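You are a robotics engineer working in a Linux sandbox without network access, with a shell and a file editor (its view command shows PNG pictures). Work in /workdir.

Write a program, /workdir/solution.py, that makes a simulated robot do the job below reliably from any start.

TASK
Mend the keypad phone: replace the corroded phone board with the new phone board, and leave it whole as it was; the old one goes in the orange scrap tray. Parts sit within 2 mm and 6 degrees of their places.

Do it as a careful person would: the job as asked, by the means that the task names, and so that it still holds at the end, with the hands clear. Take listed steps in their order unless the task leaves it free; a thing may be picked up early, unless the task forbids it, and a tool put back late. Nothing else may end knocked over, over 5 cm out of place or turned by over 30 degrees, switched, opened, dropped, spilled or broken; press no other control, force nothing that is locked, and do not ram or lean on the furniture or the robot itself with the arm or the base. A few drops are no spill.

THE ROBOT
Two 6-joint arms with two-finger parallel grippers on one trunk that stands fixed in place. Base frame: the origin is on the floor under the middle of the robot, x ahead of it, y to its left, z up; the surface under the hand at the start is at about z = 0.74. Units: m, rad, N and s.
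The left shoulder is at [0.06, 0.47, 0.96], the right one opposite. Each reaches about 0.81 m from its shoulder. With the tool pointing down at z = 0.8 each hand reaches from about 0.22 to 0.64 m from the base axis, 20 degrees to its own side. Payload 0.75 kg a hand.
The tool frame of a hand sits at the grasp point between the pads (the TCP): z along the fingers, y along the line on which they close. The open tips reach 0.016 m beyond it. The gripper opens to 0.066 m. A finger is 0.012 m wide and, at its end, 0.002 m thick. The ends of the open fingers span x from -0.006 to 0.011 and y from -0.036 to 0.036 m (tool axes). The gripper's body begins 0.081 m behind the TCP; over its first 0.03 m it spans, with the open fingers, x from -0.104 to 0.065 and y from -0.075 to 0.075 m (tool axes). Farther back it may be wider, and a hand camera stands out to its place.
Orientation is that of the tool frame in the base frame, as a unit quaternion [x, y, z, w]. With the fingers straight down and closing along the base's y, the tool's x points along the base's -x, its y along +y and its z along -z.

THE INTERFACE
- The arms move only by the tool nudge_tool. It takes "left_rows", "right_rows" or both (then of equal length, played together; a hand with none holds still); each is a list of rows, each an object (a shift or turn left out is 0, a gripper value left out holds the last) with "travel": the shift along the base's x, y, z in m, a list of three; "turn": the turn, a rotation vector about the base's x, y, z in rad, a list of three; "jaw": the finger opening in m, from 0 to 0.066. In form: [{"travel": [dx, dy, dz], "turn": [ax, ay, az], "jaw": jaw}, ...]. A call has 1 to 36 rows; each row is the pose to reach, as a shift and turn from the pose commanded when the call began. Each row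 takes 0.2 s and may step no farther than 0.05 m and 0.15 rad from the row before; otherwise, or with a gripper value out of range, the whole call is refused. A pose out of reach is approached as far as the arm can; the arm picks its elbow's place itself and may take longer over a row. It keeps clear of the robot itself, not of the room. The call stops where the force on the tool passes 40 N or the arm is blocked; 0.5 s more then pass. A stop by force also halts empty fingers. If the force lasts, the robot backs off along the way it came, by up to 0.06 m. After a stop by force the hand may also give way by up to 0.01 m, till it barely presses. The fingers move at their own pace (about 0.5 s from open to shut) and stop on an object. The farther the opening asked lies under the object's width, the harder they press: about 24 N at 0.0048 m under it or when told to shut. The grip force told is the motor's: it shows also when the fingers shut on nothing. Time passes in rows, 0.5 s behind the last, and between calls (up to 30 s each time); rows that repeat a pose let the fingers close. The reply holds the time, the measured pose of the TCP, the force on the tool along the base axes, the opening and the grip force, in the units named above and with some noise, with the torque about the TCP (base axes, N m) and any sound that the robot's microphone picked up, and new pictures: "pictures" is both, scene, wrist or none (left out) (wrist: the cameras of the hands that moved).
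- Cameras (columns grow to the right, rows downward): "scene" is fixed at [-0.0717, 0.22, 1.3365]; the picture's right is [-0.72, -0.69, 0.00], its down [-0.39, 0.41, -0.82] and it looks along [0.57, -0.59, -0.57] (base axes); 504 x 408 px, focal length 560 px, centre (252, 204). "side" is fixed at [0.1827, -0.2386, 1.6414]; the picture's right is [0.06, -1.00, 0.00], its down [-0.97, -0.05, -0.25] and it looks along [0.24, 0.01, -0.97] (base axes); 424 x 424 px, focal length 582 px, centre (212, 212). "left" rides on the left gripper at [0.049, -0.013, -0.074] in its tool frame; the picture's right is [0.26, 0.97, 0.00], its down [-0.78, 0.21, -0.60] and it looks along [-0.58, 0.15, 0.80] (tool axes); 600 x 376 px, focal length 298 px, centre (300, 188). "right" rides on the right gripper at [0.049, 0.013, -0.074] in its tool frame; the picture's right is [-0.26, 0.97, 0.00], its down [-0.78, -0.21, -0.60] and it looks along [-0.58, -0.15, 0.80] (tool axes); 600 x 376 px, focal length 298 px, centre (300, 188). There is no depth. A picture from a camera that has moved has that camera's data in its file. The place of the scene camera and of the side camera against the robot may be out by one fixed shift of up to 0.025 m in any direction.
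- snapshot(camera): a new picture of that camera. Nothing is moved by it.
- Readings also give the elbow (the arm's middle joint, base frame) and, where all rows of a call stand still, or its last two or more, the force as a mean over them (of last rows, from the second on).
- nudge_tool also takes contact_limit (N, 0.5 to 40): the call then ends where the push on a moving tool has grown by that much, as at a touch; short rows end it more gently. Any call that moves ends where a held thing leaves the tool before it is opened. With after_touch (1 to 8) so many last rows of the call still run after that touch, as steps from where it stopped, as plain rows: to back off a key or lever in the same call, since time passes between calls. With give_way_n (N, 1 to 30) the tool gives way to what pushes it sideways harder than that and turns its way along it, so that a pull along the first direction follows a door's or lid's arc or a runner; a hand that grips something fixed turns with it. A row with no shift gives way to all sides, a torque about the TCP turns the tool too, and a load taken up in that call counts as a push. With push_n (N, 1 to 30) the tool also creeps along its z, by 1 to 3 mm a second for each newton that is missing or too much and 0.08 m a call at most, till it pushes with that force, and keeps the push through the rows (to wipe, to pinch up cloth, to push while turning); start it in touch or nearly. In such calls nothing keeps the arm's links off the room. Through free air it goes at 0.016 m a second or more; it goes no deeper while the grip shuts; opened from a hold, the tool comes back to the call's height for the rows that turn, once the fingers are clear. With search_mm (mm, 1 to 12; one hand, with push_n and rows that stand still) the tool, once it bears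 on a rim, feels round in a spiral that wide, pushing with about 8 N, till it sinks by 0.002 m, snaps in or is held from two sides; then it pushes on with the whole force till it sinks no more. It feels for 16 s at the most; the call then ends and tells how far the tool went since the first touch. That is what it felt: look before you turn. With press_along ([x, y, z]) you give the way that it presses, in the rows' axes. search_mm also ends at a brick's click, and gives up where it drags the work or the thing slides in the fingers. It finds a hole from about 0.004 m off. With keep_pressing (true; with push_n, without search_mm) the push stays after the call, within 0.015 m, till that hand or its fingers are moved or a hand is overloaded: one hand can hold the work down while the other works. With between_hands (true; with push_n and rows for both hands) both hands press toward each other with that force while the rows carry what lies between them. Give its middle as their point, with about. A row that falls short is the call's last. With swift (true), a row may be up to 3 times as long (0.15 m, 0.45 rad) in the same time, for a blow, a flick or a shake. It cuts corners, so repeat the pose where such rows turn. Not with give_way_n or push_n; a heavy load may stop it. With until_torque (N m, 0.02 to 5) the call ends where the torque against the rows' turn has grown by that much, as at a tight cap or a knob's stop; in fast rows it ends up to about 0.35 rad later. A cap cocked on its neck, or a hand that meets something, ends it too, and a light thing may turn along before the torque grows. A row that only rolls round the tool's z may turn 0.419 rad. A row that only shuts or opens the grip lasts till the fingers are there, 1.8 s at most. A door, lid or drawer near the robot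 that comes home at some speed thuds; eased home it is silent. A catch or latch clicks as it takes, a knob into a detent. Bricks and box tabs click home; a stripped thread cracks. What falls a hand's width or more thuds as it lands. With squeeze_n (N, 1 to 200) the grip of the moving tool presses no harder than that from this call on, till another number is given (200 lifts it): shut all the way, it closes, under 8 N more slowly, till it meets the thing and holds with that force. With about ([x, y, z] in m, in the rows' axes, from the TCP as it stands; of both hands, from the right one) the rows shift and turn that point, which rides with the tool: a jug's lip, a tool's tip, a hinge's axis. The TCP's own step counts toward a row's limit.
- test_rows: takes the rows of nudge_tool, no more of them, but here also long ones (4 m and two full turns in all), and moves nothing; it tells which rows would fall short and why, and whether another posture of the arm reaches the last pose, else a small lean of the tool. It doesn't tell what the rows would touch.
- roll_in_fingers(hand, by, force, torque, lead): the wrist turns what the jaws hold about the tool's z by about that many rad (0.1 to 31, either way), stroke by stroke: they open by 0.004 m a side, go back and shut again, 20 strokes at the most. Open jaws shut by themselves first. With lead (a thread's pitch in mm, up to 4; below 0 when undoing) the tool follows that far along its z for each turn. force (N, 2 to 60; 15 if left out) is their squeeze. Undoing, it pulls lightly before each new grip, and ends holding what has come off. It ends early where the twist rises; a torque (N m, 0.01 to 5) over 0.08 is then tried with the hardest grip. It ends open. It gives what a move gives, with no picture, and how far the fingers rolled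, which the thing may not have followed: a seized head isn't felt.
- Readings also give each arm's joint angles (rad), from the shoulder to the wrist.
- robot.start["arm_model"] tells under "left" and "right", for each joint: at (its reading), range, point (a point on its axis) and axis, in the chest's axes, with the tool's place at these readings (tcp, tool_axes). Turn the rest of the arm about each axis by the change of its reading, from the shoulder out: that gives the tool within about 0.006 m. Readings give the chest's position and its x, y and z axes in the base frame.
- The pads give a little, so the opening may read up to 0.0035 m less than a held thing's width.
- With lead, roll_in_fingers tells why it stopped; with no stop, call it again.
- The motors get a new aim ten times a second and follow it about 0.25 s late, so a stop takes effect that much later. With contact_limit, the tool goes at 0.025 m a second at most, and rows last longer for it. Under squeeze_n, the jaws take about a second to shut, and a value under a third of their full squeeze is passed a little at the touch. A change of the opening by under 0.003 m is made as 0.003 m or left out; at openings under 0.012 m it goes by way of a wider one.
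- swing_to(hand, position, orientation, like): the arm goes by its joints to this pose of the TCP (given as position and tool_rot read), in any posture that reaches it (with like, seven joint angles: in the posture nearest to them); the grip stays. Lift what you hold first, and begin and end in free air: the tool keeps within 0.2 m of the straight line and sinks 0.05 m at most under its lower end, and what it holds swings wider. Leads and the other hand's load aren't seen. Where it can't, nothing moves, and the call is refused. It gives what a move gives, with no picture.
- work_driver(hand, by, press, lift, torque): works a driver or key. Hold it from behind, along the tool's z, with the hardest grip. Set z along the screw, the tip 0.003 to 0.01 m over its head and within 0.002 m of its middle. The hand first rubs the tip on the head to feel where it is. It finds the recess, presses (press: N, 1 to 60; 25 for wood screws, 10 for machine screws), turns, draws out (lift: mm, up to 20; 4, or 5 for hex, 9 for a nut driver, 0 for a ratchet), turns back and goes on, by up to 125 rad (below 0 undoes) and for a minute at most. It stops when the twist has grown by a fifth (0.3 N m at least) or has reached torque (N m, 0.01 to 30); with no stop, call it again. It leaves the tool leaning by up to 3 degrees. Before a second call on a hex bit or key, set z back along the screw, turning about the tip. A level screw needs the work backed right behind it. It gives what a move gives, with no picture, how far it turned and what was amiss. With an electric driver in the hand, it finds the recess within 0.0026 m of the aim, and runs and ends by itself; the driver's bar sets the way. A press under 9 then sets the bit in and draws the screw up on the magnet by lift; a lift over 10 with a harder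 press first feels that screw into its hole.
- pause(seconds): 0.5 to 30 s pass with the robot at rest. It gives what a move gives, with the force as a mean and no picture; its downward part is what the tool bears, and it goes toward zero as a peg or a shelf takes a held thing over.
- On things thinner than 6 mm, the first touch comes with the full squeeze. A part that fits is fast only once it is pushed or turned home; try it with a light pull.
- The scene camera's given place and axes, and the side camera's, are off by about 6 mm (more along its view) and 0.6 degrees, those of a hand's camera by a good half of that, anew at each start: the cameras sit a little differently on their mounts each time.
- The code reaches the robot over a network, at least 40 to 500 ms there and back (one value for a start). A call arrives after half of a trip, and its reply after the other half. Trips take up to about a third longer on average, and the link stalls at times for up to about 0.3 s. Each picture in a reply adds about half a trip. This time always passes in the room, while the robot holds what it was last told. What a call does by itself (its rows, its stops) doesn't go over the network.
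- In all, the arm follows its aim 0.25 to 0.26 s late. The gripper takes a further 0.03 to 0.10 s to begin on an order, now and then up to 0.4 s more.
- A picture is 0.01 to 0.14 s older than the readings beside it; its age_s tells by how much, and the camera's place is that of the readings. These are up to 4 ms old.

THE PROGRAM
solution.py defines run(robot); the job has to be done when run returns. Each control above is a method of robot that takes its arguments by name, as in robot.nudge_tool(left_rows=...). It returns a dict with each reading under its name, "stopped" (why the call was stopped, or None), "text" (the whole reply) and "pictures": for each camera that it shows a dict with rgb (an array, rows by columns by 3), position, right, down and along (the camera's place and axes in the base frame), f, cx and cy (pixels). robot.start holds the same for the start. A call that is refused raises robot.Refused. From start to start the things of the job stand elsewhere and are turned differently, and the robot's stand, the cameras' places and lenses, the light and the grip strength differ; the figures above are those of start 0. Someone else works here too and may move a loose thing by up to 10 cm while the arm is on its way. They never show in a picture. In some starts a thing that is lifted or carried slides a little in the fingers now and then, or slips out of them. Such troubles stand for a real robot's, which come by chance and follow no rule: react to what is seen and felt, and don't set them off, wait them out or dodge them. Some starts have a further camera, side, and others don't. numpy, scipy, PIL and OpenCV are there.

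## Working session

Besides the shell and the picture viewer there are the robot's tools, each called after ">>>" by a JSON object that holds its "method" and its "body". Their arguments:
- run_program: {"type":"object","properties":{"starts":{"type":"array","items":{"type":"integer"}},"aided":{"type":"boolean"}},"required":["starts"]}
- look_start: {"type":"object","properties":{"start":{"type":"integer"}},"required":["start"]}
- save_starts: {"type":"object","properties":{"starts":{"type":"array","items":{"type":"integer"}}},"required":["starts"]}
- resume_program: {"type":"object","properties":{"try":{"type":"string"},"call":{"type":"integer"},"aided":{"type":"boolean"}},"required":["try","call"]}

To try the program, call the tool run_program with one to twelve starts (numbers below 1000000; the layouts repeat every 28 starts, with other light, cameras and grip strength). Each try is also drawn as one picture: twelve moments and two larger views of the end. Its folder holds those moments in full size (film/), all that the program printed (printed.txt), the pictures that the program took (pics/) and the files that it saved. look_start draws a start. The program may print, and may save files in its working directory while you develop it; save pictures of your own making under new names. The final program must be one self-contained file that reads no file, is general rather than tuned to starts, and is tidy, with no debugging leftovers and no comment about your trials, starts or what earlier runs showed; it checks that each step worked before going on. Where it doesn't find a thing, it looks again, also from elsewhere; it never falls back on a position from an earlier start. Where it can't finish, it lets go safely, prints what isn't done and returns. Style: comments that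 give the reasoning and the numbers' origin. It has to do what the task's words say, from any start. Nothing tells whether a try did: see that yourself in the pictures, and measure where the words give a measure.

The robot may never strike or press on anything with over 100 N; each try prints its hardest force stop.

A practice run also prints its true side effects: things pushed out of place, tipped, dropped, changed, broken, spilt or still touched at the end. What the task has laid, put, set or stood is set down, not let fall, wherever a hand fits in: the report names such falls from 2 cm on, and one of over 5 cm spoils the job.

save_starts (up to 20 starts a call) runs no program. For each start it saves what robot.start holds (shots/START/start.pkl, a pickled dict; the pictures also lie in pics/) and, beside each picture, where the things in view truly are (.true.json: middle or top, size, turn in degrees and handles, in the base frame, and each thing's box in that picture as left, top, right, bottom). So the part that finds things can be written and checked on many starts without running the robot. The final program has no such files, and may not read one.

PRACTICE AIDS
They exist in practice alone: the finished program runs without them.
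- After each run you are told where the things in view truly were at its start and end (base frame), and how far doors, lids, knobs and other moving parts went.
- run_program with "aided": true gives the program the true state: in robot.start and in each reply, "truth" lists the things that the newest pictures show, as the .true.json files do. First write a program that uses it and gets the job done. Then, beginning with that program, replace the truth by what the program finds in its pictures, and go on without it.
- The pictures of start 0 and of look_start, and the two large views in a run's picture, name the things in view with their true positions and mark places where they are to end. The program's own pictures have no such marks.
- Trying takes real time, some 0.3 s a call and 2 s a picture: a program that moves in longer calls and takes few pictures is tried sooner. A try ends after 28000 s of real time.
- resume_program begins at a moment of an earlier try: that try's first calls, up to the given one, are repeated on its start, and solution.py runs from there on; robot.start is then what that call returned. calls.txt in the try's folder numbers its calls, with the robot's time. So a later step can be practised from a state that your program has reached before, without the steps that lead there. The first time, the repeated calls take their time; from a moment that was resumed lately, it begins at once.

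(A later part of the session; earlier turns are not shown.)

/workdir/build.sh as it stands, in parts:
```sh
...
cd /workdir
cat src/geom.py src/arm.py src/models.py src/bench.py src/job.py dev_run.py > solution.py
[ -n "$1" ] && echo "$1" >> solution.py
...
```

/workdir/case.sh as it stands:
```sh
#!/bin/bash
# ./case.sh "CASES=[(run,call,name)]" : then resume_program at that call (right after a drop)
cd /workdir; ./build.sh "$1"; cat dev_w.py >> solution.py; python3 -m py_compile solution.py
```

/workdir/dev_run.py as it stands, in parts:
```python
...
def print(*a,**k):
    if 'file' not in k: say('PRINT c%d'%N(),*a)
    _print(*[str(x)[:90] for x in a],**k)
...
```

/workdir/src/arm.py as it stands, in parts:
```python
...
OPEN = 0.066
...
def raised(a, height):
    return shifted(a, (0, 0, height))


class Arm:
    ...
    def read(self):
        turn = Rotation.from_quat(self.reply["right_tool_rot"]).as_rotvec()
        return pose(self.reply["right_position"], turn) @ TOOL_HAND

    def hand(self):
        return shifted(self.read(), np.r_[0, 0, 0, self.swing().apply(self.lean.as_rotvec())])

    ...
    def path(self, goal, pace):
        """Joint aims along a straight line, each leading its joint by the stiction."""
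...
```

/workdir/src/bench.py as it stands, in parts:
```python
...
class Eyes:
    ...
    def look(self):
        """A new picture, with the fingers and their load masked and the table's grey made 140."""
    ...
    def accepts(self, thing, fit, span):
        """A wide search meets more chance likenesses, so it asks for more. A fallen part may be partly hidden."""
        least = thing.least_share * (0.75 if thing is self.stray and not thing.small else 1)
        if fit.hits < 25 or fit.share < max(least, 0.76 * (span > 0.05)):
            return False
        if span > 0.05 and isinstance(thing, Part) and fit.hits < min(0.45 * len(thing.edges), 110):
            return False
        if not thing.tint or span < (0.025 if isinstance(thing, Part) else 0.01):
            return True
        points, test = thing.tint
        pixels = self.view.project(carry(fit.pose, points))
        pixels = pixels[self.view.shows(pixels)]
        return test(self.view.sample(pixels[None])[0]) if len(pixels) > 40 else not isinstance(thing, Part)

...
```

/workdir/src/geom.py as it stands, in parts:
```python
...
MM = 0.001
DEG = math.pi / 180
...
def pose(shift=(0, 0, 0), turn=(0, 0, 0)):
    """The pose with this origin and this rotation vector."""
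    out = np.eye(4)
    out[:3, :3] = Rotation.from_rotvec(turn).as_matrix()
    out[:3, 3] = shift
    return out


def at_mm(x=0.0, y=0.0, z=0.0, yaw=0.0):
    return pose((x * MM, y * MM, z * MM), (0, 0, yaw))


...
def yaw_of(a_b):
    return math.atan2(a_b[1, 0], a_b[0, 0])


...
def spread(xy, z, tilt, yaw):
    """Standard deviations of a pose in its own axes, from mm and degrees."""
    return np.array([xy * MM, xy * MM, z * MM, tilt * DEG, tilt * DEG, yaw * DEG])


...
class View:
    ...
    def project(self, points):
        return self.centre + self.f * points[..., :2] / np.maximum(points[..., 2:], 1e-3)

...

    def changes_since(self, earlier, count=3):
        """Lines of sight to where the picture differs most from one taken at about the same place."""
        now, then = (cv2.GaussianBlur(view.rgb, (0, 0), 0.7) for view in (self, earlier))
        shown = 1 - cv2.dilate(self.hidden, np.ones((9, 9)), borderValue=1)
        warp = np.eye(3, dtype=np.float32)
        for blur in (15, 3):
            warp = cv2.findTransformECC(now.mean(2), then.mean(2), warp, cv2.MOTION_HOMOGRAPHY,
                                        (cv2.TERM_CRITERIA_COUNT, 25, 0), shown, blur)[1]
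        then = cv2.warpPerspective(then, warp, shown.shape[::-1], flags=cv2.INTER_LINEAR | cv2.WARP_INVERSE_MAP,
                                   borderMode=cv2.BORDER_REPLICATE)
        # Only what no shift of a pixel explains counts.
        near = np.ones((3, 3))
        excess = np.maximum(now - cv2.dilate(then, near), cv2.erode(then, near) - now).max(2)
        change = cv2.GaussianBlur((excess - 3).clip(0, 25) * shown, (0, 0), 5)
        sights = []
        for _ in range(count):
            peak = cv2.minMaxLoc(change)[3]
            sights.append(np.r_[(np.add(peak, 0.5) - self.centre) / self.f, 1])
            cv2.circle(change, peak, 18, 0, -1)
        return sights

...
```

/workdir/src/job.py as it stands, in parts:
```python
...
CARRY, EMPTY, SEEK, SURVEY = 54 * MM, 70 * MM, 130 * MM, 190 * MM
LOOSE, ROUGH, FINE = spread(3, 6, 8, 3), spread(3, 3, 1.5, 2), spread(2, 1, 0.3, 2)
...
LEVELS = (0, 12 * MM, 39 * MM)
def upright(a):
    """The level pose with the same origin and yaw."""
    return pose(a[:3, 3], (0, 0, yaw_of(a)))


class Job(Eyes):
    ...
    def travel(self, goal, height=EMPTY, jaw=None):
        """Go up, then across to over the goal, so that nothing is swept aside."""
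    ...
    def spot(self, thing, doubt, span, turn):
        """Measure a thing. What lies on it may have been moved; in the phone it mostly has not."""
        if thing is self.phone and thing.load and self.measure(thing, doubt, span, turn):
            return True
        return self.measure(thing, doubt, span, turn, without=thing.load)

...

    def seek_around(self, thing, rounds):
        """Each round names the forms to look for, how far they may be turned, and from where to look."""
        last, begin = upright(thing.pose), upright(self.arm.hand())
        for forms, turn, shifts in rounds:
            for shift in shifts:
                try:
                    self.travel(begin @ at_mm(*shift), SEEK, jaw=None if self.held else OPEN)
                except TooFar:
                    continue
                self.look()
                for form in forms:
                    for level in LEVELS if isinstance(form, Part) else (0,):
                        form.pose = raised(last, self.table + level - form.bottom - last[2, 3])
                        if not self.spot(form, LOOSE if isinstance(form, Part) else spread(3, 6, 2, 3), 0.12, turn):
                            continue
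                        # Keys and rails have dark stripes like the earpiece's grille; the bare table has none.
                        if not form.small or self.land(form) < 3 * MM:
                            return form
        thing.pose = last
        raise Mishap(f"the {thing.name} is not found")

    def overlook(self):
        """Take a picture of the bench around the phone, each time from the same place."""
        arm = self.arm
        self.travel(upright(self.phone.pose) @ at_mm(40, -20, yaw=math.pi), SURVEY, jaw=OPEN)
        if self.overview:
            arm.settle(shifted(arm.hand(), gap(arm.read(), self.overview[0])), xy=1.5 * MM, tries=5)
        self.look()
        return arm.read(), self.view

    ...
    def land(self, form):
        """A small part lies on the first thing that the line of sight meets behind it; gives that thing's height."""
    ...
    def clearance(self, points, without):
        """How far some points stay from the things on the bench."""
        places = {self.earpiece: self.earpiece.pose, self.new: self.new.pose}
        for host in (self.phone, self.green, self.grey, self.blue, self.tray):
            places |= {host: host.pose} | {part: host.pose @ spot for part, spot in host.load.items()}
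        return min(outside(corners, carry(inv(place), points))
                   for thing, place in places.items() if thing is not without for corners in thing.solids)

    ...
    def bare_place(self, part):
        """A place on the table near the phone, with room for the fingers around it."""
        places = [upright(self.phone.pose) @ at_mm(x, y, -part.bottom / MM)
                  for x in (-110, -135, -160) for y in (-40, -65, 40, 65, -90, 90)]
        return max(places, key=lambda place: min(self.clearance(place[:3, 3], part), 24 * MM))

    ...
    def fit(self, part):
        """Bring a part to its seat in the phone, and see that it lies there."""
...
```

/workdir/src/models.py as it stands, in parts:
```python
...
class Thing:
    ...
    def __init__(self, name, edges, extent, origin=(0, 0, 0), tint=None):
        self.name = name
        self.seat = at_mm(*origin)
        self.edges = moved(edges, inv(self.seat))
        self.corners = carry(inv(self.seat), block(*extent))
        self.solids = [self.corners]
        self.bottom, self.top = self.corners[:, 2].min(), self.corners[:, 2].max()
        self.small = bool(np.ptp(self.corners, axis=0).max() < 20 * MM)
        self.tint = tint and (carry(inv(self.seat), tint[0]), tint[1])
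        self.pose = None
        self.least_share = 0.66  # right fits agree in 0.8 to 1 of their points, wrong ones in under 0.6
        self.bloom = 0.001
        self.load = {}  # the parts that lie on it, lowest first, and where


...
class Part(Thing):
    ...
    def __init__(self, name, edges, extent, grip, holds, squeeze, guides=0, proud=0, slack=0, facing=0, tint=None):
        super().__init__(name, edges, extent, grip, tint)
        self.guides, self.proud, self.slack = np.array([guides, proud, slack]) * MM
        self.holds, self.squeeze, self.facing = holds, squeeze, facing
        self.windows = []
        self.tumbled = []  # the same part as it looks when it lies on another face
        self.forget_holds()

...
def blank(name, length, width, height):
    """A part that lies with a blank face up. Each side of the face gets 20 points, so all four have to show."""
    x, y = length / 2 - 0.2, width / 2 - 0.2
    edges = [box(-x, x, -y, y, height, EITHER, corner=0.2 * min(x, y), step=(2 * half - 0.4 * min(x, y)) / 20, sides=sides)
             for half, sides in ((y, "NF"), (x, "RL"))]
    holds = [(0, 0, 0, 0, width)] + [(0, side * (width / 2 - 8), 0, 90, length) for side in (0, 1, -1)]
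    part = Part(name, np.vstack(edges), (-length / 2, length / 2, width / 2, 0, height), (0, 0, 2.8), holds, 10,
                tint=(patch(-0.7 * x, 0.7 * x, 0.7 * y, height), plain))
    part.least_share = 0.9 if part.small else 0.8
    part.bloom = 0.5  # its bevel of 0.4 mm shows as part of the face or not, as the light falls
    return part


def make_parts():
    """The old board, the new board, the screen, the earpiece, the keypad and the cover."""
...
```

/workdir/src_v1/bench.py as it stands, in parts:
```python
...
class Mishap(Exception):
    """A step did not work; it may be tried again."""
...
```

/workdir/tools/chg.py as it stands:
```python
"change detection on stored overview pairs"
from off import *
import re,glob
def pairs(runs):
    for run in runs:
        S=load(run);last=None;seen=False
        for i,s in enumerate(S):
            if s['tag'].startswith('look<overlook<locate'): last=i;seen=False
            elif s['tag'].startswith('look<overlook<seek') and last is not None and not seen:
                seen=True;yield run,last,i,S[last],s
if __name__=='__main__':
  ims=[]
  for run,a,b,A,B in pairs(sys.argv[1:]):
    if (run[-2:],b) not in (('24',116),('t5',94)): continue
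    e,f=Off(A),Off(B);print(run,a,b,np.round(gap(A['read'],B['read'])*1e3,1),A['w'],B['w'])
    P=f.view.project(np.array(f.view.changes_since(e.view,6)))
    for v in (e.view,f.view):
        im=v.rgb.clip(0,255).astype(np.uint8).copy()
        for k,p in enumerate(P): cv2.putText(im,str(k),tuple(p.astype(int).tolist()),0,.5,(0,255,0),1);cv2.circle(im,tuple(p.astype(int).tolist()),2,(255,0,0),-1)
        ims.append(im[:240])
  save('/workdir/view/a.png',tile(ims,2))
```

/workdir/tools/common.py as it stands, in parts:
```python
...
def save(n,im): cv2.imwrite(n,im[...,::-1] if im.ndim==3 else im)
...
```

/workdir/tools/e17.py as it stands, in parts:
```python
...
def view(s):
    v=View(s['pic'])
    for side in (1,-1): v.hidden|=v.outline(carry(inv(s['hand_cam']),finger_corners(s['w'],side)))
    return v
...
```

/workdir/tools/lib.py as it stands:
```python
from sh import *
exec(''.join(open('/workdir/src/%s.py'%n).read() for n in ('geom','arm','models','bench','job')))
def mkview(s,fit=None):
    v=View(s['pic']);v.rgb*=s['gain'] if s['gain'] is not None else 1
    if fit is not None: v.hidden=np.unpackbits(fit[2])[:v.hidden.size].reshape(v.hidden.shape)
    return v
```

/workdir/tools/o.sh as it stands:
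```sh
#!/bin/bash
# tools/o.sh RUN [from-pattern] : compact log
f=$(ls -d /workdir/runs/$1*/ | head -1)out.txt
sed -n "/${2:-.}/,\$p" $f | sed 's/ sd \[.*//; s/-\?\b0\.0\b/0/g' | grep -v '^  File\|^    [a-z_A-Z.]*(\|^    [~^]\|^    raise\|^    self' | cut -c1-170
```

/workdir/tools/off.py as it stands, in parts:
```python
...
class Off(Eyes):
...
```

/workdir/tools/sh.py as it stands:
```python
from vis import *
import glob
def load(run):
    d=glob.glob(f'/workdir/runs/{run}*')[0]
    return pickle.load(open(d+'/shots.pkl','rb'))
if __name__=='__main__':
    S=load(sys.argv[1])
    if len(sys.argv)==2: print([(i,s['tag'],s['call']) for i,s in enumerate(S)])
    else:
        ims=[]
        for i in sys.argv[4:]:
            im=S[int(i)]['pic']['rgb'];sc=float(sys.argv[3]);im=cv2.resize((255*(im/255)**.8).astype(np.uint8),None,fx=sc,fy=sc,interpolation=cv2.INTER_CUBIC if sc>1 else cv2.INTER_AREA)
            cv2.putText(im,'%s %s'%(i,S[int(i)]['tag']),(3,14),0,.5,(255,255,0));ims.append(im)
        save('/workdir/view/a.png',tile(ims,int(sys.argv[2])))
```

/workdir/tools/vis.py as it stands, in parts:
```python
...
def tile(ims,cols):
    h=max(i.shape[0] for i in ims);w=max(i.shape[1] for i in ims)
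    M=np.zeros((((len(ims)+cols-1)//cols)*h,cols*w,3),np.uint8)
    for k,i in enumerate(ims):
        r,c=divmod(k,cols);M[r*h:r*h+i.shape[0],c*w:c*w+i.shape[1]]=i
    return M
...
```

```bash
cd /workdir && cp -r src src_v7 && cat tools/off.py | head -60 && cat dev_x.py && cat dev_w.py && ls runs | tail -30
```

```text
"offline Eyes on a stored shot"
from lib import *
class Off(Eyes):
    def __init__(s,shot):
        s.s=shot;s.hand_cam=shot['hand_cam'];s.view=v=mkview(shot);s.held=None;s.stray=None
        for side in (1,-1): v.hidden|=v.outline(carry(inv(s.hand_cam),finger_corners(shot['w'],side)))
        s.all=[]
    def camera(s): return s.s['hand']@s.hand_cam
    def accepts(s,th,f,sp):
        r=Eyes.accepts(s,th,f,sp);s.all.append((th,f,r));return r
def table_of(run):
    import glob,pickle
    f=sorted(glob.glob('/workdir/runs/%s*/cp*.pkl'%run))
    return pickle.load(open(f[0],'rb'))['st']['table'] if f else 0.74
def draw(e,fits,sc=1.5):
    v=e.view;im=cv2.resize((255*(v.rgb.clip(0,255)/255)**.8).astype(np.uint8),None,fx=sc,fy=sc,interpolation=cv2.INTER_CUBIC)
    for th,f,r in fits:
        for p in v.project(carry(f.pose,th.edges[:,PLACE])): cv2.circle(im,(int(p[0]*sc),int(p[1]*sc)),1,(0,255,0) if r else (255,0,255),-1)
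    return im
# drill: drop each part several times on its way between phone and rest, and recover it
def drill(part,n):
    for k in range(n):
        try:
            if not J.held:
                J.locate(part);J.pick(part,J.facing(part));J.look()
            host,x={J.cover:(J.green,-10),J.keypad:(J.grey,-50),J.screen:(J.grey,25),J.old:(J.tray,-4.5),J.new:(J.blue,-4.5),J.earpiece:(None,0)}[part]
            ends=[upright(J.phone.pose)@part.seat,upright(host.pose)@at_mm(x) if host else J.bare_place(part)]
            if part is J.new: ends[1]=upright(J.blue.pose)@at_mm(-4.5)
            if part is J.old: ends[1]=ends[1]@at_mm(30,-55)
            if RNG.random()<.5 and part is not J.old or part is J.new: ends=ends[::-1]
            if part is J.new and RNG.random()<.2: ends=ends[::-1]
            J.travel(J.bringing(ends[0]))
            DROPS[K-1]=RNG.uniform(.05,.9)
            say('DRILL',part.name,k)
            J.travel(J.bringing(ends[1]))
        except Mishap as m: say('PRINT',m)
        DROPS.clear();n0=N();notes=[]
        for f in range(7):
            try:
                J.recover(J.remove,part)
                if part is J.old and k<n-1 and not J.held:
                    J.locate(part)
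                    if J.in_tray(part): J.stray=None;_print('old board in tray');return
                    J.pick(part,J.facing(part));J.look();J.stray=None
                else: J.remove(part)
                break
            except Mishap as m: say('PRINT c%d'%N(),m);notes.append(str(m)[-22:])
        else:
            _print('FAILED',part.name,k);say('FAILED');raise Halt()
        say('RECOVERED',N()-n0);RES.append('%s%d:%d'%(part.name.split()[0][:3],len(notes),N()-n0))
RES=[]
_print0=_print
def _print(*a,**k):
    if 'slipped' not in a[0]: _print0(*a,**k)
def w_work(s):
    global K
    s.prepare()
    try:
        for part in (s.cover,s.keypad,s.earpiece,s.screen,s.old,s.new):
            if part in s.removed: continue
            if not any(v for k,v in DRILLS.items() if k not in [p.name for p in s.removed]): break
            n=DRILLS.get(part.name,0)
            if n:
                s.arm.relax();checkpoint(K);K+=1
                drill(part,n)
                if part is not s.new: s.removed.append(part)
            elif part is not s.new: s.bring(s.remove,part)
    finally: _print(' '.join(RES))
    s.withdraw();raise Halt()
Job.work=w_work
# resume right after a practice drop: CASES = [(run, call, part name)]; recovers that part and stops
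def restore(robot):
    global CASE
    import glob
    for CASE in CASES:
        run,call,name=CASE;d='/workdir/runs/%s/'%run;log=pickle.load(open(d+'log.pkl','rb'))
        if len(log)>=call and abs(log[call-1][2].get('clock',0)-robot.start['clock'])<.3: break
    else: raise Exception('no case')
    c=max((c for c in (pickle.load(open(f,'rb')) for f in glob.glob(d+'cp*.pkl')) if c['n']<=call),key=lambda c:c['n'])
    c['n']=call;c['aim']=np.array(robot.start['right_joint angles'])[JOINTS];c['var']=np.full(6,1e-4)
    return c
def w_work(s):
    s.prepare();run,call,name=CASE;part=[p for p in (s.cover,s.keypad,s.earpiece,s.screen,s.old,s.new) if p.name==name][0]
    S=[x for x in pickle.load(open('/workdir/runs/%s/shots.pkl'%run,'rb')) if x['call']<call and x['tag'].startswith('look<overlook<locate')]
    if S: v=View.__new__(View);_V(v,S[-1]['pic']);v.rgb*=s.gain;s.overview=(S[-1]['read'],v)
    for h in (s.phone,s.grey,s.green): h.load.pop(part,None)
    part.pose=s.arm.hand();s.stray=part;notes=[]
    for f in range(7):
        try: s.recover(s.remove,part);s.remove(part);break
        except Mishap as m: say('PRINT c%d'%N(),m);notes.append(str(m)[-25:])
    else: notes.append('FAILED')
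    _print(notes);s.withdraw();raise Halt()
Job.work=w_work
046_start25
047_start1
047_start2
047_start3
047_start5
047_start6
047_start9
048_start10
048_start13
048_start15
048_start16
048_start4
048_start8
049_start17
049_start18
049_start23
049_start4
049_start7
049_start9
050_start4
051_start23
052_start23
053_start9
054_start4
055_start1
055_start11
055_start20
055_start24
055_start26
055_start5
```

```bash
cd /workdir/tools && python3 chg.py 055_start24 055_start5
```

```text
055_start24 110 116 [-0.7 -0.1 -0.4 -3.9  6.  -0.1] 0.0654 0.0658
055_start5 86 94 [-0.2 -0.5 -1.   0.1  4.1  3.9] 0.0654 0.0658
```

View /workdir/view/a.png

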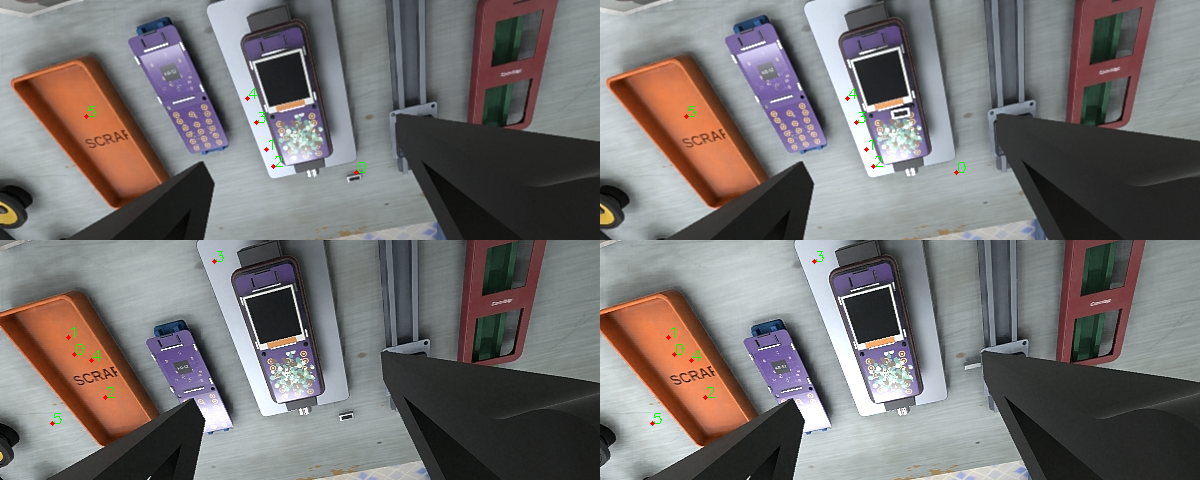

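```bash
cd /workdir && python3 - <<'E'
import re
s=open('src/geom.py').read()
old='''        # Only what no shift of a pixel explains counts.
'''
new='''        # The exposure differs from picture to picture, and the lamp's sheen wanders.
        then *= (cv2.GaussianBlur(now, (0, 0), 20) + 5) / (cv2.GaussianBlur(then, (0, 0), 20) + 5)
        # Only what no shift of a pixel explains counts.
'''
assert old in s
open('src/geom.py','w').write(s.replace(old,new))
E
./build.sh; cat tools/lib.py | head -30; cat > tools/chg2.py <<'E'
"top change peaks on all stored overview pairs, as crops"
from chg import *
runs=sorted(os.path.basename(p) for p in glob.glob('/workdir/runs/0[45]*_start*'))
ims=[];n=0
for run,a,b,A,B in pairs([r for r in runs if os.path.exists('/workdir/runs/%s/shots.pkl'%r)]):
    e,f=Off(A),Off(B)
    try: P=f.view.project(np.array(f.view.changes_since(e.view,4)))
    except Exception as x: print(run,a,b,'ERR');continue
    row=[]
    for p in P.astype(int):
        pair=[cv2.copyMakeBorder(v.rgb.clip(0,255).astype(np.uint8),20,20,20,20,0)[p[1]:p[1]+40,p[0]:p[0]+40] for v in (e.view,f.view)]
        row.append(np.vstack(pair))
    im=np.hstack(row);im=cv2.copyMakeBorder(im,12,2,2,6,0);cv2.putText(im,'%d %s %d'%(n,run.replace('_start','/'),b),(2,10),0,.35,(255,255,0),1);ims.append(im);n+=1
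print(n)
save('/workdir/view/a.png',tile(ims,8))
E
cd tools; time python3 chg2.py
```

```text
from sh import *
exec(''.join(open('/workdir/src/%s.py'%n).read() for n in ('geom','arm','models','bench','job')))
def mkview(s,fit=None):
    v=View(s['pic']);v.rgb*=s['gain'] if s['gain'] is not None else 1
    if fit is not None: v.hidden=np.unpackbits(fit[2])[:v.hidden.size].reshape(v.hidden.shape)
    return vTraceback (most recent call last):
  File "/workdir/tools/chg2.py", line 3, in <module>
    runs=sorted(os.path.basename(p) for p in glob.glob('/workdir/runs/0[45]*_start*'))
  File "/workdir/tools/chg2.py", line 3, in <genexpr>
    runs=sorted(os.path.basename(p) for p in glob.glob('/workdir/runs/0[45]*_start*'))
                ^^
NameError: name 'os' is not defined. Did you forget to import 'os'?

real	0m1.793s
user	0m0.891s
sys	0m0.102s
```

View /workdir/view/a.png

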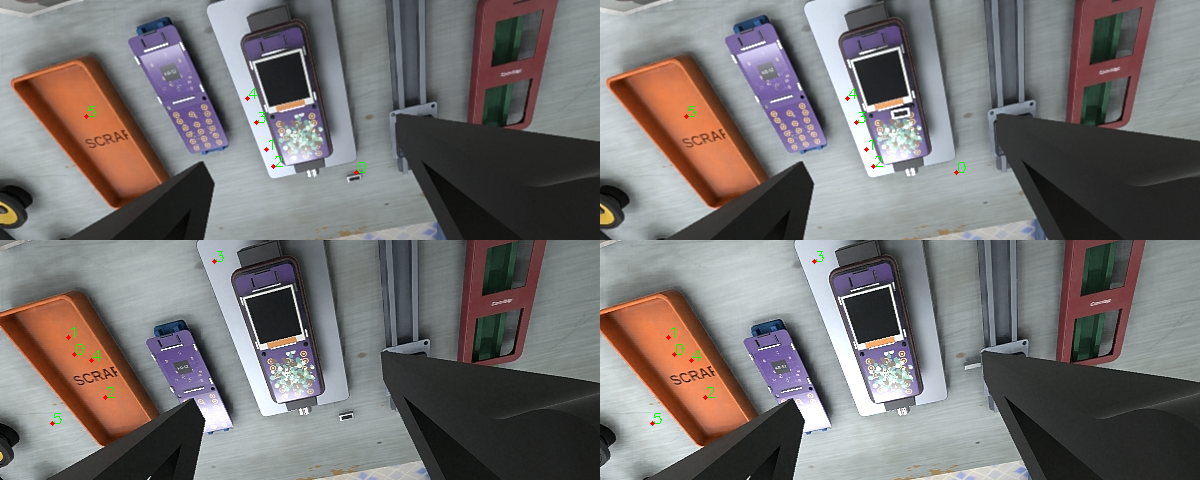

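```bash
cd /workdir/tools; sed -i 's/^from chg import \*/from chg import *\nimport os/' chg2.py; time python3 chg2.py
```

```text
37
real	1m51.810s
user	1m7.190s
sys	0m6.735s
```

View /workdir/view/a.png

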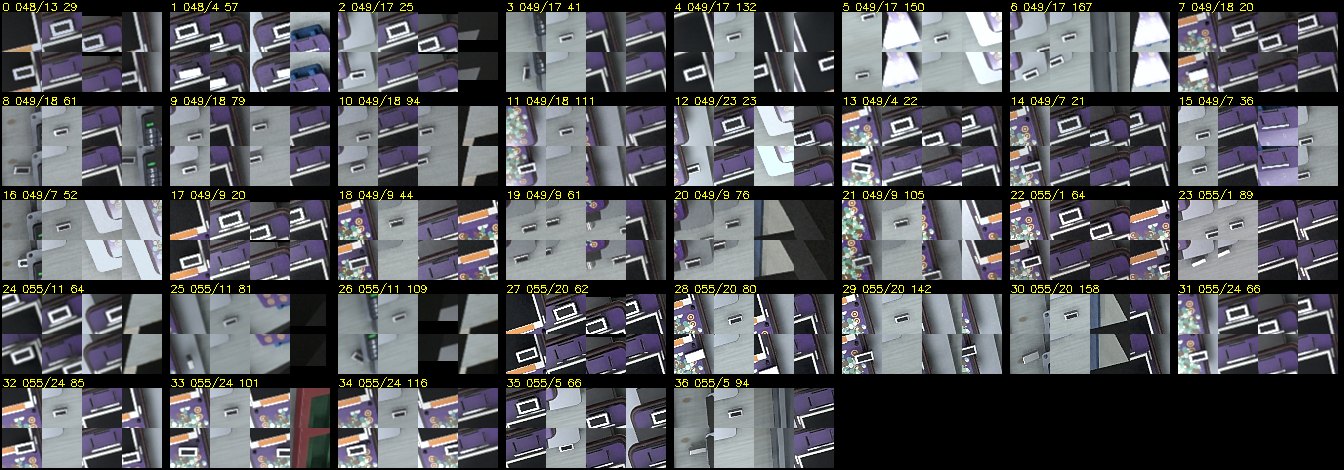

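```bash
cd /workdir; cat tools/ov.py | head -30; tools/o.sh 055_start26 | tail -40 | cut -c1-170; cd tools; python3 - <<'E'
from lib import *
S=load('055_start26')
for i,s in enumerate(S):
    if 170<s['call']<260: print(i,s['call'],s['tag'][:50],np.round(s['hand'][:3,3],3))
E
```

```text
"python3 tools/ov.py RUN cols scale idx... : pictures with the fitted models"
from lib import *
S=load(sys.argv[1]);sc=float(sys.argv[3]);ims=[]
for i in sys.argv[4:]:
    s=S[int(i)];v=mkview(s);v.rgb=v.rgb.clip(0,255)
    items=[]
    im=cv2.resize((255*(v.rgb/255)**.8).astype(np.uint8),None,fx=sc,fy=sc,interpolation=cv2.INTER_CUBIC if sc>1 else cv2.INTER_AREA)
    for f in s['fits']:
        v=mkview(s,f);idx,pl,n,fo,c=v.find_edges(f[0].astype(float),f[1],2)
        if len(idx)==0: continue
        px=v.project(carry(f[1],pl));m=fo-np.sum(n*px,1)
        for p,mm,cc in zip(px,m,c): cv2.circle(im,(int(p[0]*sc),int(p[1]*sc)),1,(0,255,0) if abs(mm)<1 and cc>2.7 else (255,0,255),-1)
    cv2.putText(im,'%s %s'%(i,s['tag']),(3,14),0,.5,(255,255,0));ims.append(im)
save('/workdir/view/a.png',tile(ims,int(sys.argv[2])))
  #115 c398 measure<spot<seek_around overturned keypad 0 0.00 BAD d [0 0 0|0 0 0] hand [-266.1 367.8 91.4|9.8 -2.5 2.6]
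    move c399 travel<seek_around<seek [-162.9 -6.1 -3.2|-3.8 3.1 0.7] err [-1.8 0.8 -0.2|0.7 0.3 0.2] b -0.9 w 65.5
  #116 c400 measure<spot<seek_around keypad 0 0.00 BAD d [0 0 0|0 0 0] hand [-430.7 359.4 125.9|6.6 0.9 3.2]
  #116 c400 measure<spot<seek_around keypad 0 0.00 BAD d [0 0 0|0 0 0] hand [-430.7 359.4 113.9|6.6 0.9 3.2]
  #116 c400 measure<spot<seek_around keypad 0 0.00 BAD d [0 0 0|0 0 0] hand [-430.7 359.4 86.9|6.6 0.9 3.2]
  #116 c400 measure<spot<seek_around overturned keypad 0 0.00 BAD d [0 0 0|0 0 0] hand [-430.7 359.4 127.0|6.6 0.9 3.2]
  #116 c400 measure<spot<seek_around overturned keypad 0 0.00 BAD d [0 0 0|0 0 0] hand [-430.7 359.4 115.0|6.6 0.9 3.2]
  #116 c400 measure<spot<seek_around overturned keypad 0 0.00 BAD d [0 0 0|0 0 0] hand [-430.7 359.4 88.0|6.6 0.9 3.2]
    move c401 travel<seek_around<seek [164.9 -85.1 0.2|-6.6 -1.0 -0.2] err [3.3 0.5 -2.6|-0.9 -0.6 -0.3] b 0 w 65.5
  #117 c402 measure<spot<seek_around keypad 0 0.00 BAD d [0 0 0|0 0 0] hand [-261.0 277.9 123.5|-0.9 -0.6 2.8]
  #117 c402 measure<spot<seek_around keypad 0 0.00 BAD d [0 0 0|0 0 0] hand [-261.0 277.9 111.5|-0.9 -0.6 2.8]
  #117 c402 measure<spot<seek_around keypad 0 0.00 BAD d [0 0 0|0 0 0] hand [-261.0 277.9 84.5|-0.9 -0.6 2.8]
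  #117 c402 measure<spot<seek_around overturned keypad 0 0.00 BAD d [0 0 0|0 0 0] hand [-261.0 277.9 124.6|-0.9 -0.6 2.8]
  #117 c402 measure<spot<seek_around overturned keypad 0 0.00 BAD d [0 0 0|0 0 0] hand [-261.0 277.9 112.6|-0.9 -0.6 2.8]
  #117 c402 measure<spot<seek_around overturned keypad 0 0.00 BAD d [0 0 0|0 0 0] hand [-261.0 277.9 85.6|-0.9 -0.6 2.8]
    move c403 travel<seek_around<seek [-9.6 179.4 2.6|32.6 -3.7 0.5] err [-1.5 1.9 5.4|0.8 0.8 1.2] b -0.9 w 65.5
  #118 c404 measure<spot<seek_around keypad 0 0.00 BAD d [0 0 0|0 0 0] hand [-275.5 458.9 131.5|32.6 -3.4 4.0]
  #118 c404 measure<spot<seek_around keypad 0 0.00 BAD d [0 0 0|0 0 0] hand [-275.5 458.9 119.5|32.6 -3.4 4.0]
  #118 c404 measure<spot<seek_around keypad 0 0.00 BAD d [0 0 0|0 0 0] hand [-275.5 458.9 92.5|32.6 -3.4 4.0]
  #118 c404 measure<spot<seek_around overturned keypad 0 0.00 BAD d [0 0 0|0 0 0] hand [-275.5 458.9 132.6|32.6 -3.4 4.0]
  #118 c404 measure<spot<seek_around overturned keypad 0 0.00 BAD d [0 0 0|0 0 0] hand [-275.5 458.9 120.6|32.6 -3.4 4.0]
  #118 c404 measure<spot<seek_around overturned keypad 0 0.00 BAD d [0 0 0|0 0 0] hand [-275.5 458.9 93.6|32.6 -3.4 4.0]
    move c405 travel<seek_around<seek [-142.1 -187.0 -5.4|-32.6 3.1 -1.0] err [-0.9 -1.6 -3.6|0.1 -1.2 -0.8] b 0.2 w 65.5
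  #119 c406 measure<spot<seek_around keypad 0 0.00 BAD d [0 0 0|0 0 0] hand [-415.0 267.7 122.5|0.1 -1.2 2.3]
  #119 c406 measure<spot<seek_around keypad 0 0.00 BAD d [0 0 0|0 0 0] hand [-415.0 267.7 110.5|0.1 -1.2 2.3]
  #119 c406 measure<spot<seek_around keypad 0 0.00 BAD d [0 0 0|0 0 0] hand [-415.0 267.7 83.5|0.1 -1.2 2.3]
  #119 c406 measure<spot<seek_around overturned keypad 0 0.00 BAD d [0 0 0|0 0 0] hand [-415.0 267.7 123.6|0.1 -1.2 2.3]
  #119 c406 measure<spot<seek_around overturned keypad 0 0.00 BAD d [0 0 0|0 0 0] hand [-415.0 267.7 111.6|0.1 -1.2 2.3]
  #119 c406 measure<spot<seek_around overturned keypad 0 0.00 BAD d [0 0 0|0 0 0] hand [-415.0 267.7 84.6|0.1 -1.2 2.3]
    move c407 travel<seek_around<seek [0 0 3.6|0 0 0] err [-1.2 -0.7 -1.1|-0.4 0.3 0] b -1.3 w 65.5
    move c408 travel<seek_around<seek [-4.2 182.1 1.1|30.2 3.3 1.0] err [0.2 1.8 3.5|0.4 0.9 1.5] b -0.3 w 65.5
  #120 c409 measure<spot<seek_around keypad 0 0.00 BAD d [0 0 0|0 0 0] hand [-423.6 450.9 129.6|30.3 3.7 4.3]
  #120 c409 measure<spot<seek_around keypad 0 0.00 BAD d [0 0 0|0 0 0] hand [-423.6 450.9 117.6|30.3 3.7 4.3]
  #120 c409 measure<spot<seek_around keypad 0 0.00 BAD d [0 0 0|0 0 0] hand [-423.6 450.9 90.6|30.3 3.7 4.3]
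  #120 c409 measure<spot<seek_around overturned keypad 0 0.00 BAD d [0 0 0|0 0 0] hand [-423.6 450.9 130.7|30.3 3.7 4.3]
  #120 c409 measure<spot<seek_around overturned keypad 0 0.00 BAD d [0 0 0|0 0 0] hand [-423.6 450.9 118.7|30.3 3.7 4.3]
  #120 c409 measure<spot<seek_around overturned keypad 0 0.00 BAD d [0 0 0|0 0 0] hand [-423.6 450.9 91.7|30.3 3.7 4.3]
PRINT c409 the keypad is not found
FAILED
PRINT c409 calls 409 pics 121 713s
31 174 look<drill [ 0.41 -0.25  0.79]
32 185 look<seek_around<seek [ 0.42 -0.25  0.87]
33 187 look<seek_around<seek [ 0.38 -0.18  0.87]
34 189 look<seek_around<seek [ 0.38 -0.32  0.87]
35 191 look<seek_around<seek [ 0.42 -0.25  0.87]
36 193 look<seek_around<seek [ 0.38 -0.18  0.87]
37 195 look<seek_around<seek [ 0.38 -0.32  0.87]
38 197 look<seek_around<seek [ 0.32 -0.25  0.87]
39 199 look<seek_around<seek [ 0.48 -0.25  0.87]
40 201 look<seek_around<seek [ 0.32 -0.16  0.87]
41 203 look<seek_around<seek [ 0.32 -0.34  0.87]
42 209 look<visit<locate [ 0.37 -0.22  0.81]
43 212 look<seek_around<seek [ 0.37 -0.22  0.87]
44 214 look<seek_around<seek [ 0.41 -0.29  0.87]
45 216 look<seek_around<seek [ 0.4  -0.15  0.87]
46 218 look<seek_around<seek [ 0.37 -0.22  0.87]
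47 220 look<seek_around<seek [ 0.41 -0.29  0.87]
48 222 look<seek_around<seek [ 0.41 -0.15  0.87]
49 224 look<seek_around<seek [ 0.47 -0.22  0.87]
50 226 look<seek_around<seek [ 0.31 -0.22  0.87]
51 228 look<seek_around<seek [ 0.47 -0.31  0.87]
52 230 look<seek_around<seek [ 0.46 -0.13  0.87]
53 232 look<seek_around<seek [ 0.32 -0.31  0.87]
54 234 look<seek_around<seek [ 0.32 -0.13  0.87]
55 241 look<seek_around<seek [ 0.32 -0.13  0.87]
56 243 look<seek_around<seek [ 0.36 -0.2   0.87]
57 245 look<seek_around<seek [ 0.35 -0.06  0.87]
58 247 look<seek_around<seek [ 0.32 -0.14  0.87]
59 249 look<seek_around<seek [ 0.36 -0.2   0.87]
60 251 look<seek_around<seek [ 0.35 -0.06  0.87]
61 253 look<seek_around<seek [ 0.42 -0.13  0.87]
62 255 look<seek_around<seek [ 0.25 -0.14  0.87]
63 258 look<seek_around<seek [ 0.42 -0.22  0.87]
```

```bash
cd /workdir/tools; python3 ov.py 055_start26 2 1 32 33 34 41 42 38
```

```text
(no output)
```

View /workdir/view/a.png

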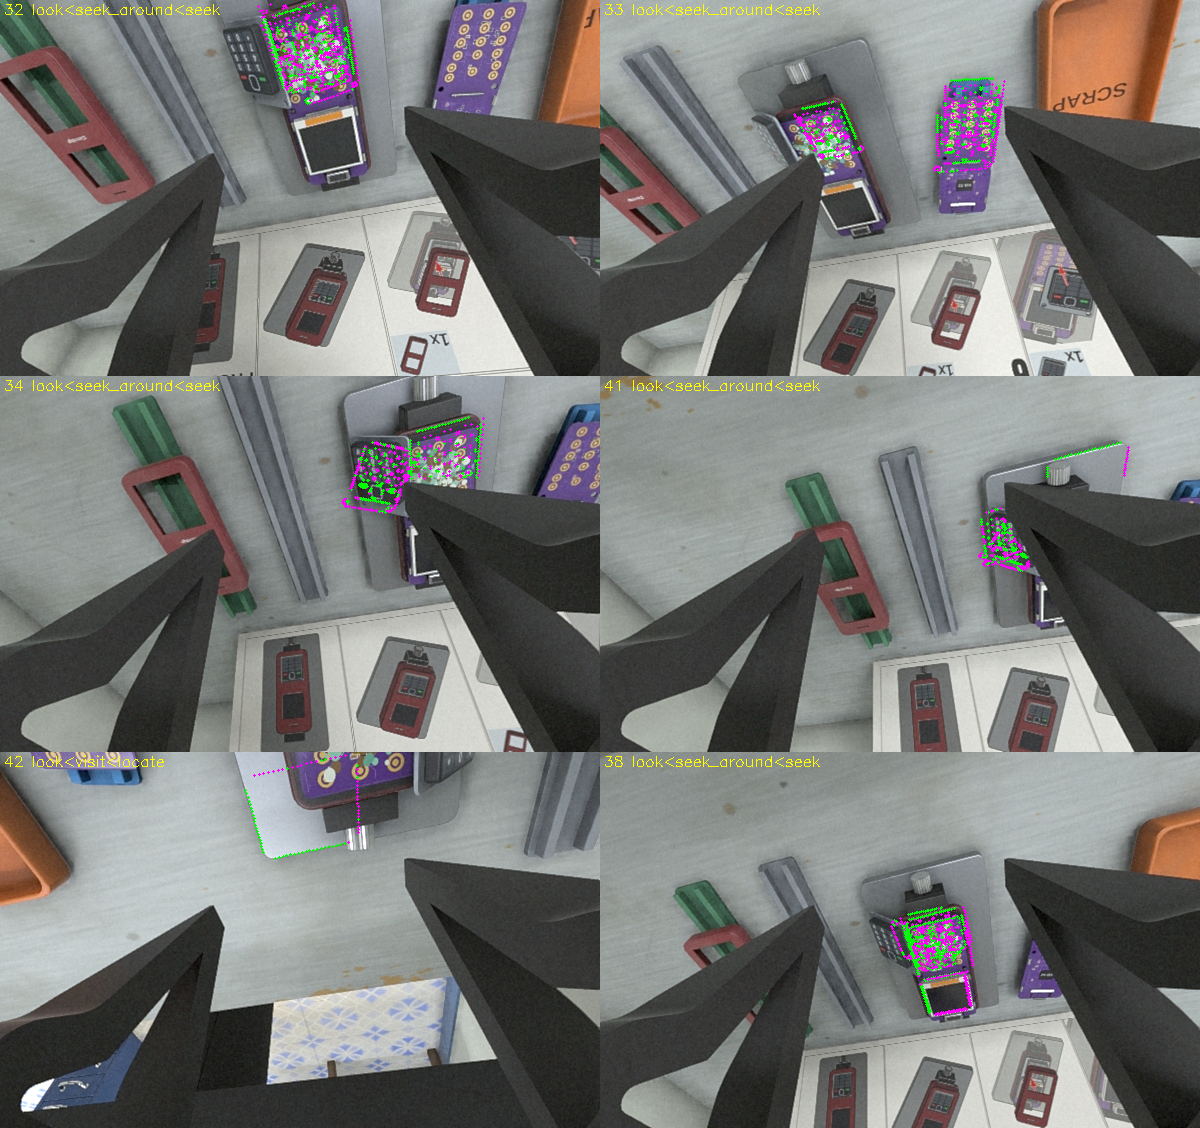

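```bash
cd /workdir && python3 - <<'E'
s=open('src/job.py').read()
old=s[s.index('    def seek_around(self, thing, rounds):'):s.index('    def overlook(self):')]
new='''    def guesses(self, form, last):
        """How a thing may lie: level, or if it is a flat part, on the holder's plate and against the shell."""
        for level in LEVELS if isinstance(form, Part) else (0,):
            yield raised(last, self.table + level - form.bottom - last[2, 3])
        if isinstance(form, Part) and not form.small:
            for side in (1, -1):
                yield upright(self.phone.pose) @ at_mm(0, 34 * side, 30) @ pose(turn=(-45 * DEG * side, 0, 0))

    def seek_around(self, thing, rounds):
        """Each round names the forms to look for, how far they may be turned, and from where to look."""
        last = upright(thing.pose)
        begin = pose(last[:3, 3], (0, 0, yaw_of(self.arm.hand())))
        for forms, turn, shifts in rounds:
            for shift in shifts:
                try:
                    self.travel(begin @ at_mm(*shift), SEEK, jaw=None if self.held else OPEN)
                except TooFar:
                    continue
                self.look()
                for form in forms:
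                    for form.pose in self.guesses(form, last):
                        if not self.spot(form, LOOSE if isinstance(form, Part) else spread(3, 6, 2, 3), 0.12, turn):
                            continue
                        # Keys, rails and the leaflet have dark stripes like the earpiece's grille; the bare table has none.
                        if not form.small or (form.pose[0, 3] < self.leaflet - 20 * MM and self.land(form) < 3 * MM):
                            return form
        thing.pose = last
        raise Mishap(f"the {thing.name} is not found")

'''
s=s.replace(old,new)
old='''                  for x in (-110, -135, -160) for y in (-40, -65, 40, 65, -90, 90)]
        return max(places, key=lambda place: min(self.clearance(place[:3, 3], part), 24 * MM))'''
new='''                  for x in (-110, -135, -160) for y in (0, -40, 40, -65, 65, -90, 90)]
        return max(places, key=lambda place: min(self.clearance(place[:3, 3], part), 20 * MM))'''
assert old in s
s=s.replace(old,new)
s=s.replace('"""A place on the table near the phone, with room for the fingers around it."""','"""A place on the table with room for the fingers around it, if possible in line with the phone."""')
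open('src/job.py','w').write(s)
s=open('src/geom.py').read()
s=s.replace("def changes_since(self, earlier, count=3):","def changes_since(self, earlier, count=4):")
open('src/geom.py','w').write(s)
s=open('src/bench.py').read()
old='''        if span > 0.05 and isinstance(thing, Part) and fit.hits < min(0.45 * len(thing.edges), 110):
            return False
'''
new='''        if span > 0.05 and isinstance(thing, Part) and fit.hits < np.clip(0.45 * len(thing.edges), 55, 110):
            return False
'''
assert old in s
open('src/bench.py','w').write(s.replace(old,new))
E
cd tools; cat > lean.py <<'E'
from off import *
import glob,pickle,time
run='055_start26';S=load(run)
c=max((c for c in (pickle.load(open(f,'rb')) for f in glob.glob('/workdir/runs/%s/cp*.pkl'%run)) if c['n']<=179),key=lambda c:c['n'])
print(c.keys(),c['st'].keys() if hasattr(c['st'],'keys') else '')
print({p.name:len(p.edges) for q in make_parts() for p in [q]+q.tumbled})
E
python3 lean.py
```

```text
dict_keys(['k', 'n', 'st', 'aim', 'var', 'lean', 'model', 'q', 'clock']) dict_keys(['hand_cam', 'gain', 'hand_part', 'old', 'new', 'screen', 'earpiece', 'keypad', 'cover', 'phone', 'green', 'grey', 'blue', 'tray', 'table', 'leaflet', 'removed', 'fitted', 'inspected', 'snapped', 'swapped'])
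{'old board': 194, 'new board': 330, 'screen': 214, 'overturned screen': 80, 'earpiece': 48, 'overturned earpiece': 80, 'tipped earpiece': 80, 'standing earpiece': 80, 'keypad': 310, 'overturned keypad': 80, 'front cover': 354}
```

```bash
cd /workdir && python3 - <<'E'
s=open('src/bench.py').read()
old='''        if fit.hits < 25 or fit.share < max(least, 0.76 * (span > 0.05)):
            return False
        if span > 0.05 and isinstance(thing, Part) and fit.hits < np.clip(0.45 * len(thing.edges), 55, 110):
            return False
'''
new='''        if fit.hits < 25 or fit.share < least or (span > 0.05 and (fit.share < 0.76 or fit.hits < thing.least_hits)):
            return False
'''
assert old in s
open('src/bench.py','w').write(s.replace(old,new))
s=open('src/models.py').read()
old='''        self.bloom = 0.001
'''
new='''        self.least_hits = 0  # how many points have to show in a wide search
        self.bloom = 0.001
'''
assert old in s
s=s.replace(old,new)
old='''        self.holds, self.squeeze, self.facing = holds, squeeze, facing
'''
new=old+'''        self.least_hits = min(0.45 * len(self.edges), 110)
'''
s=s.replace(old,new)
old='''    part.least_share = 0.9 if part.small else 0.8
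'''
new='''    part.least_share, part.least_hits = 0.9 if part.small else 0.8, 55
'''
assert old in s
s=s.replace(old,new)
open('src/models.py','w').write(s)
E
sed -n 1,80p dev_run.py | cut -c1-200; ./case.sh "CASES=[('055_start26',179,'keypad'),('055_start24',713,'earpiece'),('055_start5',611,'earpiece'),('055_start1',567,'earpiece'),('055_start11',717,'earpiece')]"
```

```text
# ======== dev wrapper
import pickle,sys,traceback,os,time
np.set_printoptions(suppress=True,linewidth=200,precision=2)
OUT=open('out.txt','w')
def say(*a): print(*a,file=OUT,flush=True)
def s6(T):
    s=six(T) if np.ndim(T)==2 else T
    return '[%s|%s]'%(' '.join('%.1f'%v for v in s[:3]*1e3),' '.join('%.1f'%v for v in s[3:]/DEG))
class Rec:
    def __init__(s,robot): s.r=robot;s.start=robot.start;s.Refused=robot.Refused;s.log=[];s.n0=0;s.pic=None
    def __getattr__(s,n):
        def f(*a,**k):
            drop=n=='nudge_tool' and J and J.held and K-1 in DROPS and 'right_rows' in k and np.linalg.norm(k['right_rows'][-1]['travel'][:2])>0.05
            if drop:
                d=DROPS.pop(K-1);rows=k['right_rows'];end=np.array(rows[-1]['travel']);d=d*MM if d>1 else d*np.linalg.norm(end);u=min(d/np.linalg.norm(end),1);m=max(1,round(u*(len(rows)-2)))
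                tu=np.array(rows[-1]['turn']);new=[dict(travel=(end*u*(j+1)/m).tolist(),turn=(tu*u*(j+1)/m).tolist()) for j in range(m)]
                new+=[dict(travel=(end*f).tolist(),turn=(tu*f).tolist(),jaw=min(J.held.width+8*MM,OPEN)) for f in np.minimum(u+np.array([1,2,2,2])*0.025/np.linalg.norm(end),1)]
                say('DROP',J.held.name,d);k['right_rows']=new;r=s.r.nudge_tool(**k);s.log.append((n,k,{}))
                k=dict(right_rows=[dict(jaw=0.0)]*3,pictures='none')
            r=getattr(s.r,n)(*a,**k)
            if drop: r['stopped']='dropped for practice'
            s.log.append((n,k,{a:b for a,b in r.items() if a!='pictures'}))
            if r.get('pictures'): s.pic=r['pictures']
            if r.get('heard') or r.get('stopped'): say('   !!',s.n0+len(s.log),r.get('heard'),r.get('stopped'))
            return r
        return f
SHOTS=[];J=None
def N(): return J.robot.n0+len(J.robot.log)
def chain():
    f=sys._getframe(2);o=[]
    while f:
        n=f.f_code.co_name
        if n in('bring','run'):break
        if n=='<lambda>' or n=='<genexpr>': f=f.f_back;continue
        if not n.startswith('w_'):o.append(n)
        f=f.f_back
    return '<'.join(o[:3])
def wrap(cls,name):
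    def deco(g):
        orig=getattr(cls,name)
        def w_(s,*a,**k): return g(orig,s,*a,**k)
        setattr(cls,name,w_)
    return deco
_V=View.__init__
def w_init(s,p):
    _V(s,p)
    if J is not None: SHOTS.append(dict(tag=chain(),pic=dict(p,rgb=np.array(p['rgb'])),hand=J.arm.hand(),read=J.arm.read(),w=J.arm.width(),hand_cam=J.hand_cam,call=N(),fits=[],gain=J.gain))
View.__init__=w_init
FITS=[]
@wrap(Eyes,'accepts')
def w_acc(o,s,th,f,sp):
    r=o(s,th,f,sp);FITS.append((f,r));return r
@wrap(Eyes,'match')
def w_match(o,s,th,edges,guess,*a,**k):
    FITS.clear();t=time.process_time();r=o(s,th,edges,guess,*a,**k)
    f=r or max((f for f,_ in FITS),key=lambda f:f.hits*f.share);T=s.camera()@f.pose
    SHOTS[-1]['fits'].append((edges.astype(np.float32),f.pose,np.packbits(s.view.hidden)));SHOTS[-1]['gain']=s.gain
    say('  #%d c%d %s %s %d %.2f'%(len(SHOTS)-1,N(),chain(),th.name,f.hits,f.share),'' if r else 'BAD','d',s6(inv(guess)@T),'hand',s6(np.r_[carry(inv(T),s.arm.hand()[:3,3]),turn_of(inv(T)@s.arm.hand()
    return r
@wrap(Eyes,'measure_mount')
def w_mm(o,s):
    f=o(s);say('  mount',f.hits,s6(HAND_CAM@f.pose));return f
@wrap(Arm,'settle')
def w_settle(o,s,goal,*a,**k):
    n=N();e=gap(goal,s.hand());r=o(s,goal,*a,**k);say('    settle %d calls'%(N()-n),s6(e),'->',s6(gap(goal,s.hand())),'b %.1f'%s.bearing());return r
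@wrap(Arm,'move')
def w_move(o,s,goal,*a,**k):
    e=gap(s.hand(),goal);r=o(s,goal,*a,**k);say('    move c%d'%N(),chain(),s6(e),'err',s6(gap(goal,s.hand())),'b %.1f w %.1f'%(s.bearing(),s.width()*1e3));return r
@wrap(Arm,'sink')
def w_sink(o,s,d):
    h=s.hand();r=o(s,d);say('    sink c%d %.1f'%(N(),d*1e3),s6(gap(h,s.hand())),'b %.1f'%s.bearing());return r
@wrap(Arm,'jaws')
def w_jaws(o,s,*a,**k):
    h=s.hand();r=o(s,*a,**k);say('    jaws c%d'%N(),s6(gap(h,s.hand())),'w %.1f g %.1f b %.1f'%(s.width()*1e3,s.reply['right_grasp_force'],s.bearing()));return r
@wrap(Arm,'press')
def w_press(o,s,d):
    h=s.hand();r=o(s,d);say('    press c%d'%N(),s6(gap(h,s.hand())),'b %.1f'%s.bearing());return r
@wrap(Arm,'deepen')
```

>>> {"method": "resume_program", "body": {"try": "055_start26", "call": 179}}

```text
start 26: the program ran to its end; ended at 331 s after 55 calls; force stops 0; side effects: none; picture: runs/056_start26/film.png
truly, at the start (base frame, m): new phone board middle [0.471, -0.147, 0.755], turned -102.0 degrees; small phone screen middle [0.467, -0.245, 0.782], turned -90.0 degrees; black keypad middle [0.418, -0.245, 0.783], turned -90.0 degrees; red front cover middle [0.445, -0.245, 0.78], turned -90.0 degrees; scrap top [0.445, -0.05, 0.744], turned -90.0 degrees; woofer middle [0.315, 0.105, 0.756], turned -90.0 degrees; woofer middle [0.405, 0.105, 0.756], turned -90.0 degrees; orange scrap tray middle [0.445, -0.05, 0.751], turned -90.0 degrees; tweeter middle [0.49, 0.105, 0.752], turned -90.0 degrees; grey parts rest middle [0.43, -0.35, 0.746], turned -90.0 degrees; green parts rest middle [0.43, -0.425, 0.746], turned -90.0 degrees; blue board rest middle [0.47, -0.147, 0.746], turned -102.0 degrees; grey front panel middle [0.405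, 0.197, 0.748], turned -90.0 degrees; phone holder middle [0.445, -0.245, 0.762], turned -90.0 degrees; phone leaflet middle [0.629, -0.235, 0.887], turned -92.0 degrees; brown speaker cabinet middle [0.405, 0.3, 0.771], turned -90.0 degrees
truly, at the end (base frame, m): new phone board middle [0.471, -0.147, 0.755], turned -102.0 degrees; small phone screen middle [0.467, -0.245, 0.782], turned -90.0 degrees; earpiece middle [0.495, -0.245, 0.782], turned -90.0 degrees; black keypad middle [0.381, -0.347, 0.756], turned -90.0 degrees; red front cover middle [0.427, -0.425, 0.758], turned -90.0 degrees; corroded phone board middle [0.446, -0.245, 0.779], turned -90.0 degrees; scrap top [0.445, -0.05, 0.744], turned -90.0 degrees; grey parts rest middle [0.43, -0.35, 0.746], turned -90.0 degrees; green parts rest middle [0.43, -0.425, 0.746], turned -90.0 degrees; phone holder middle [0.445, -0.245, 0.762], turned -90.0 degrees; blue board rest middle [0.47, -0.147, 0.746], turned -102.0 degrees; phone leaflet middle [0.629, -0.235, 0.887], turned -92.0 degrees; woofer middle [0.315, 0.105, 0.756], turned -90.0 degrees; brown speaker cabinet middle [0.405, 0.3, 0.771], turned -90.0 degrees; grey front panel middle [0.405, 0.197, 0.748], turned -90.0 degrees; woofer middle [0.405, 0.105, 0.756], turned -90.0 degrees
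[]
calls 234 pics 10 78s
```

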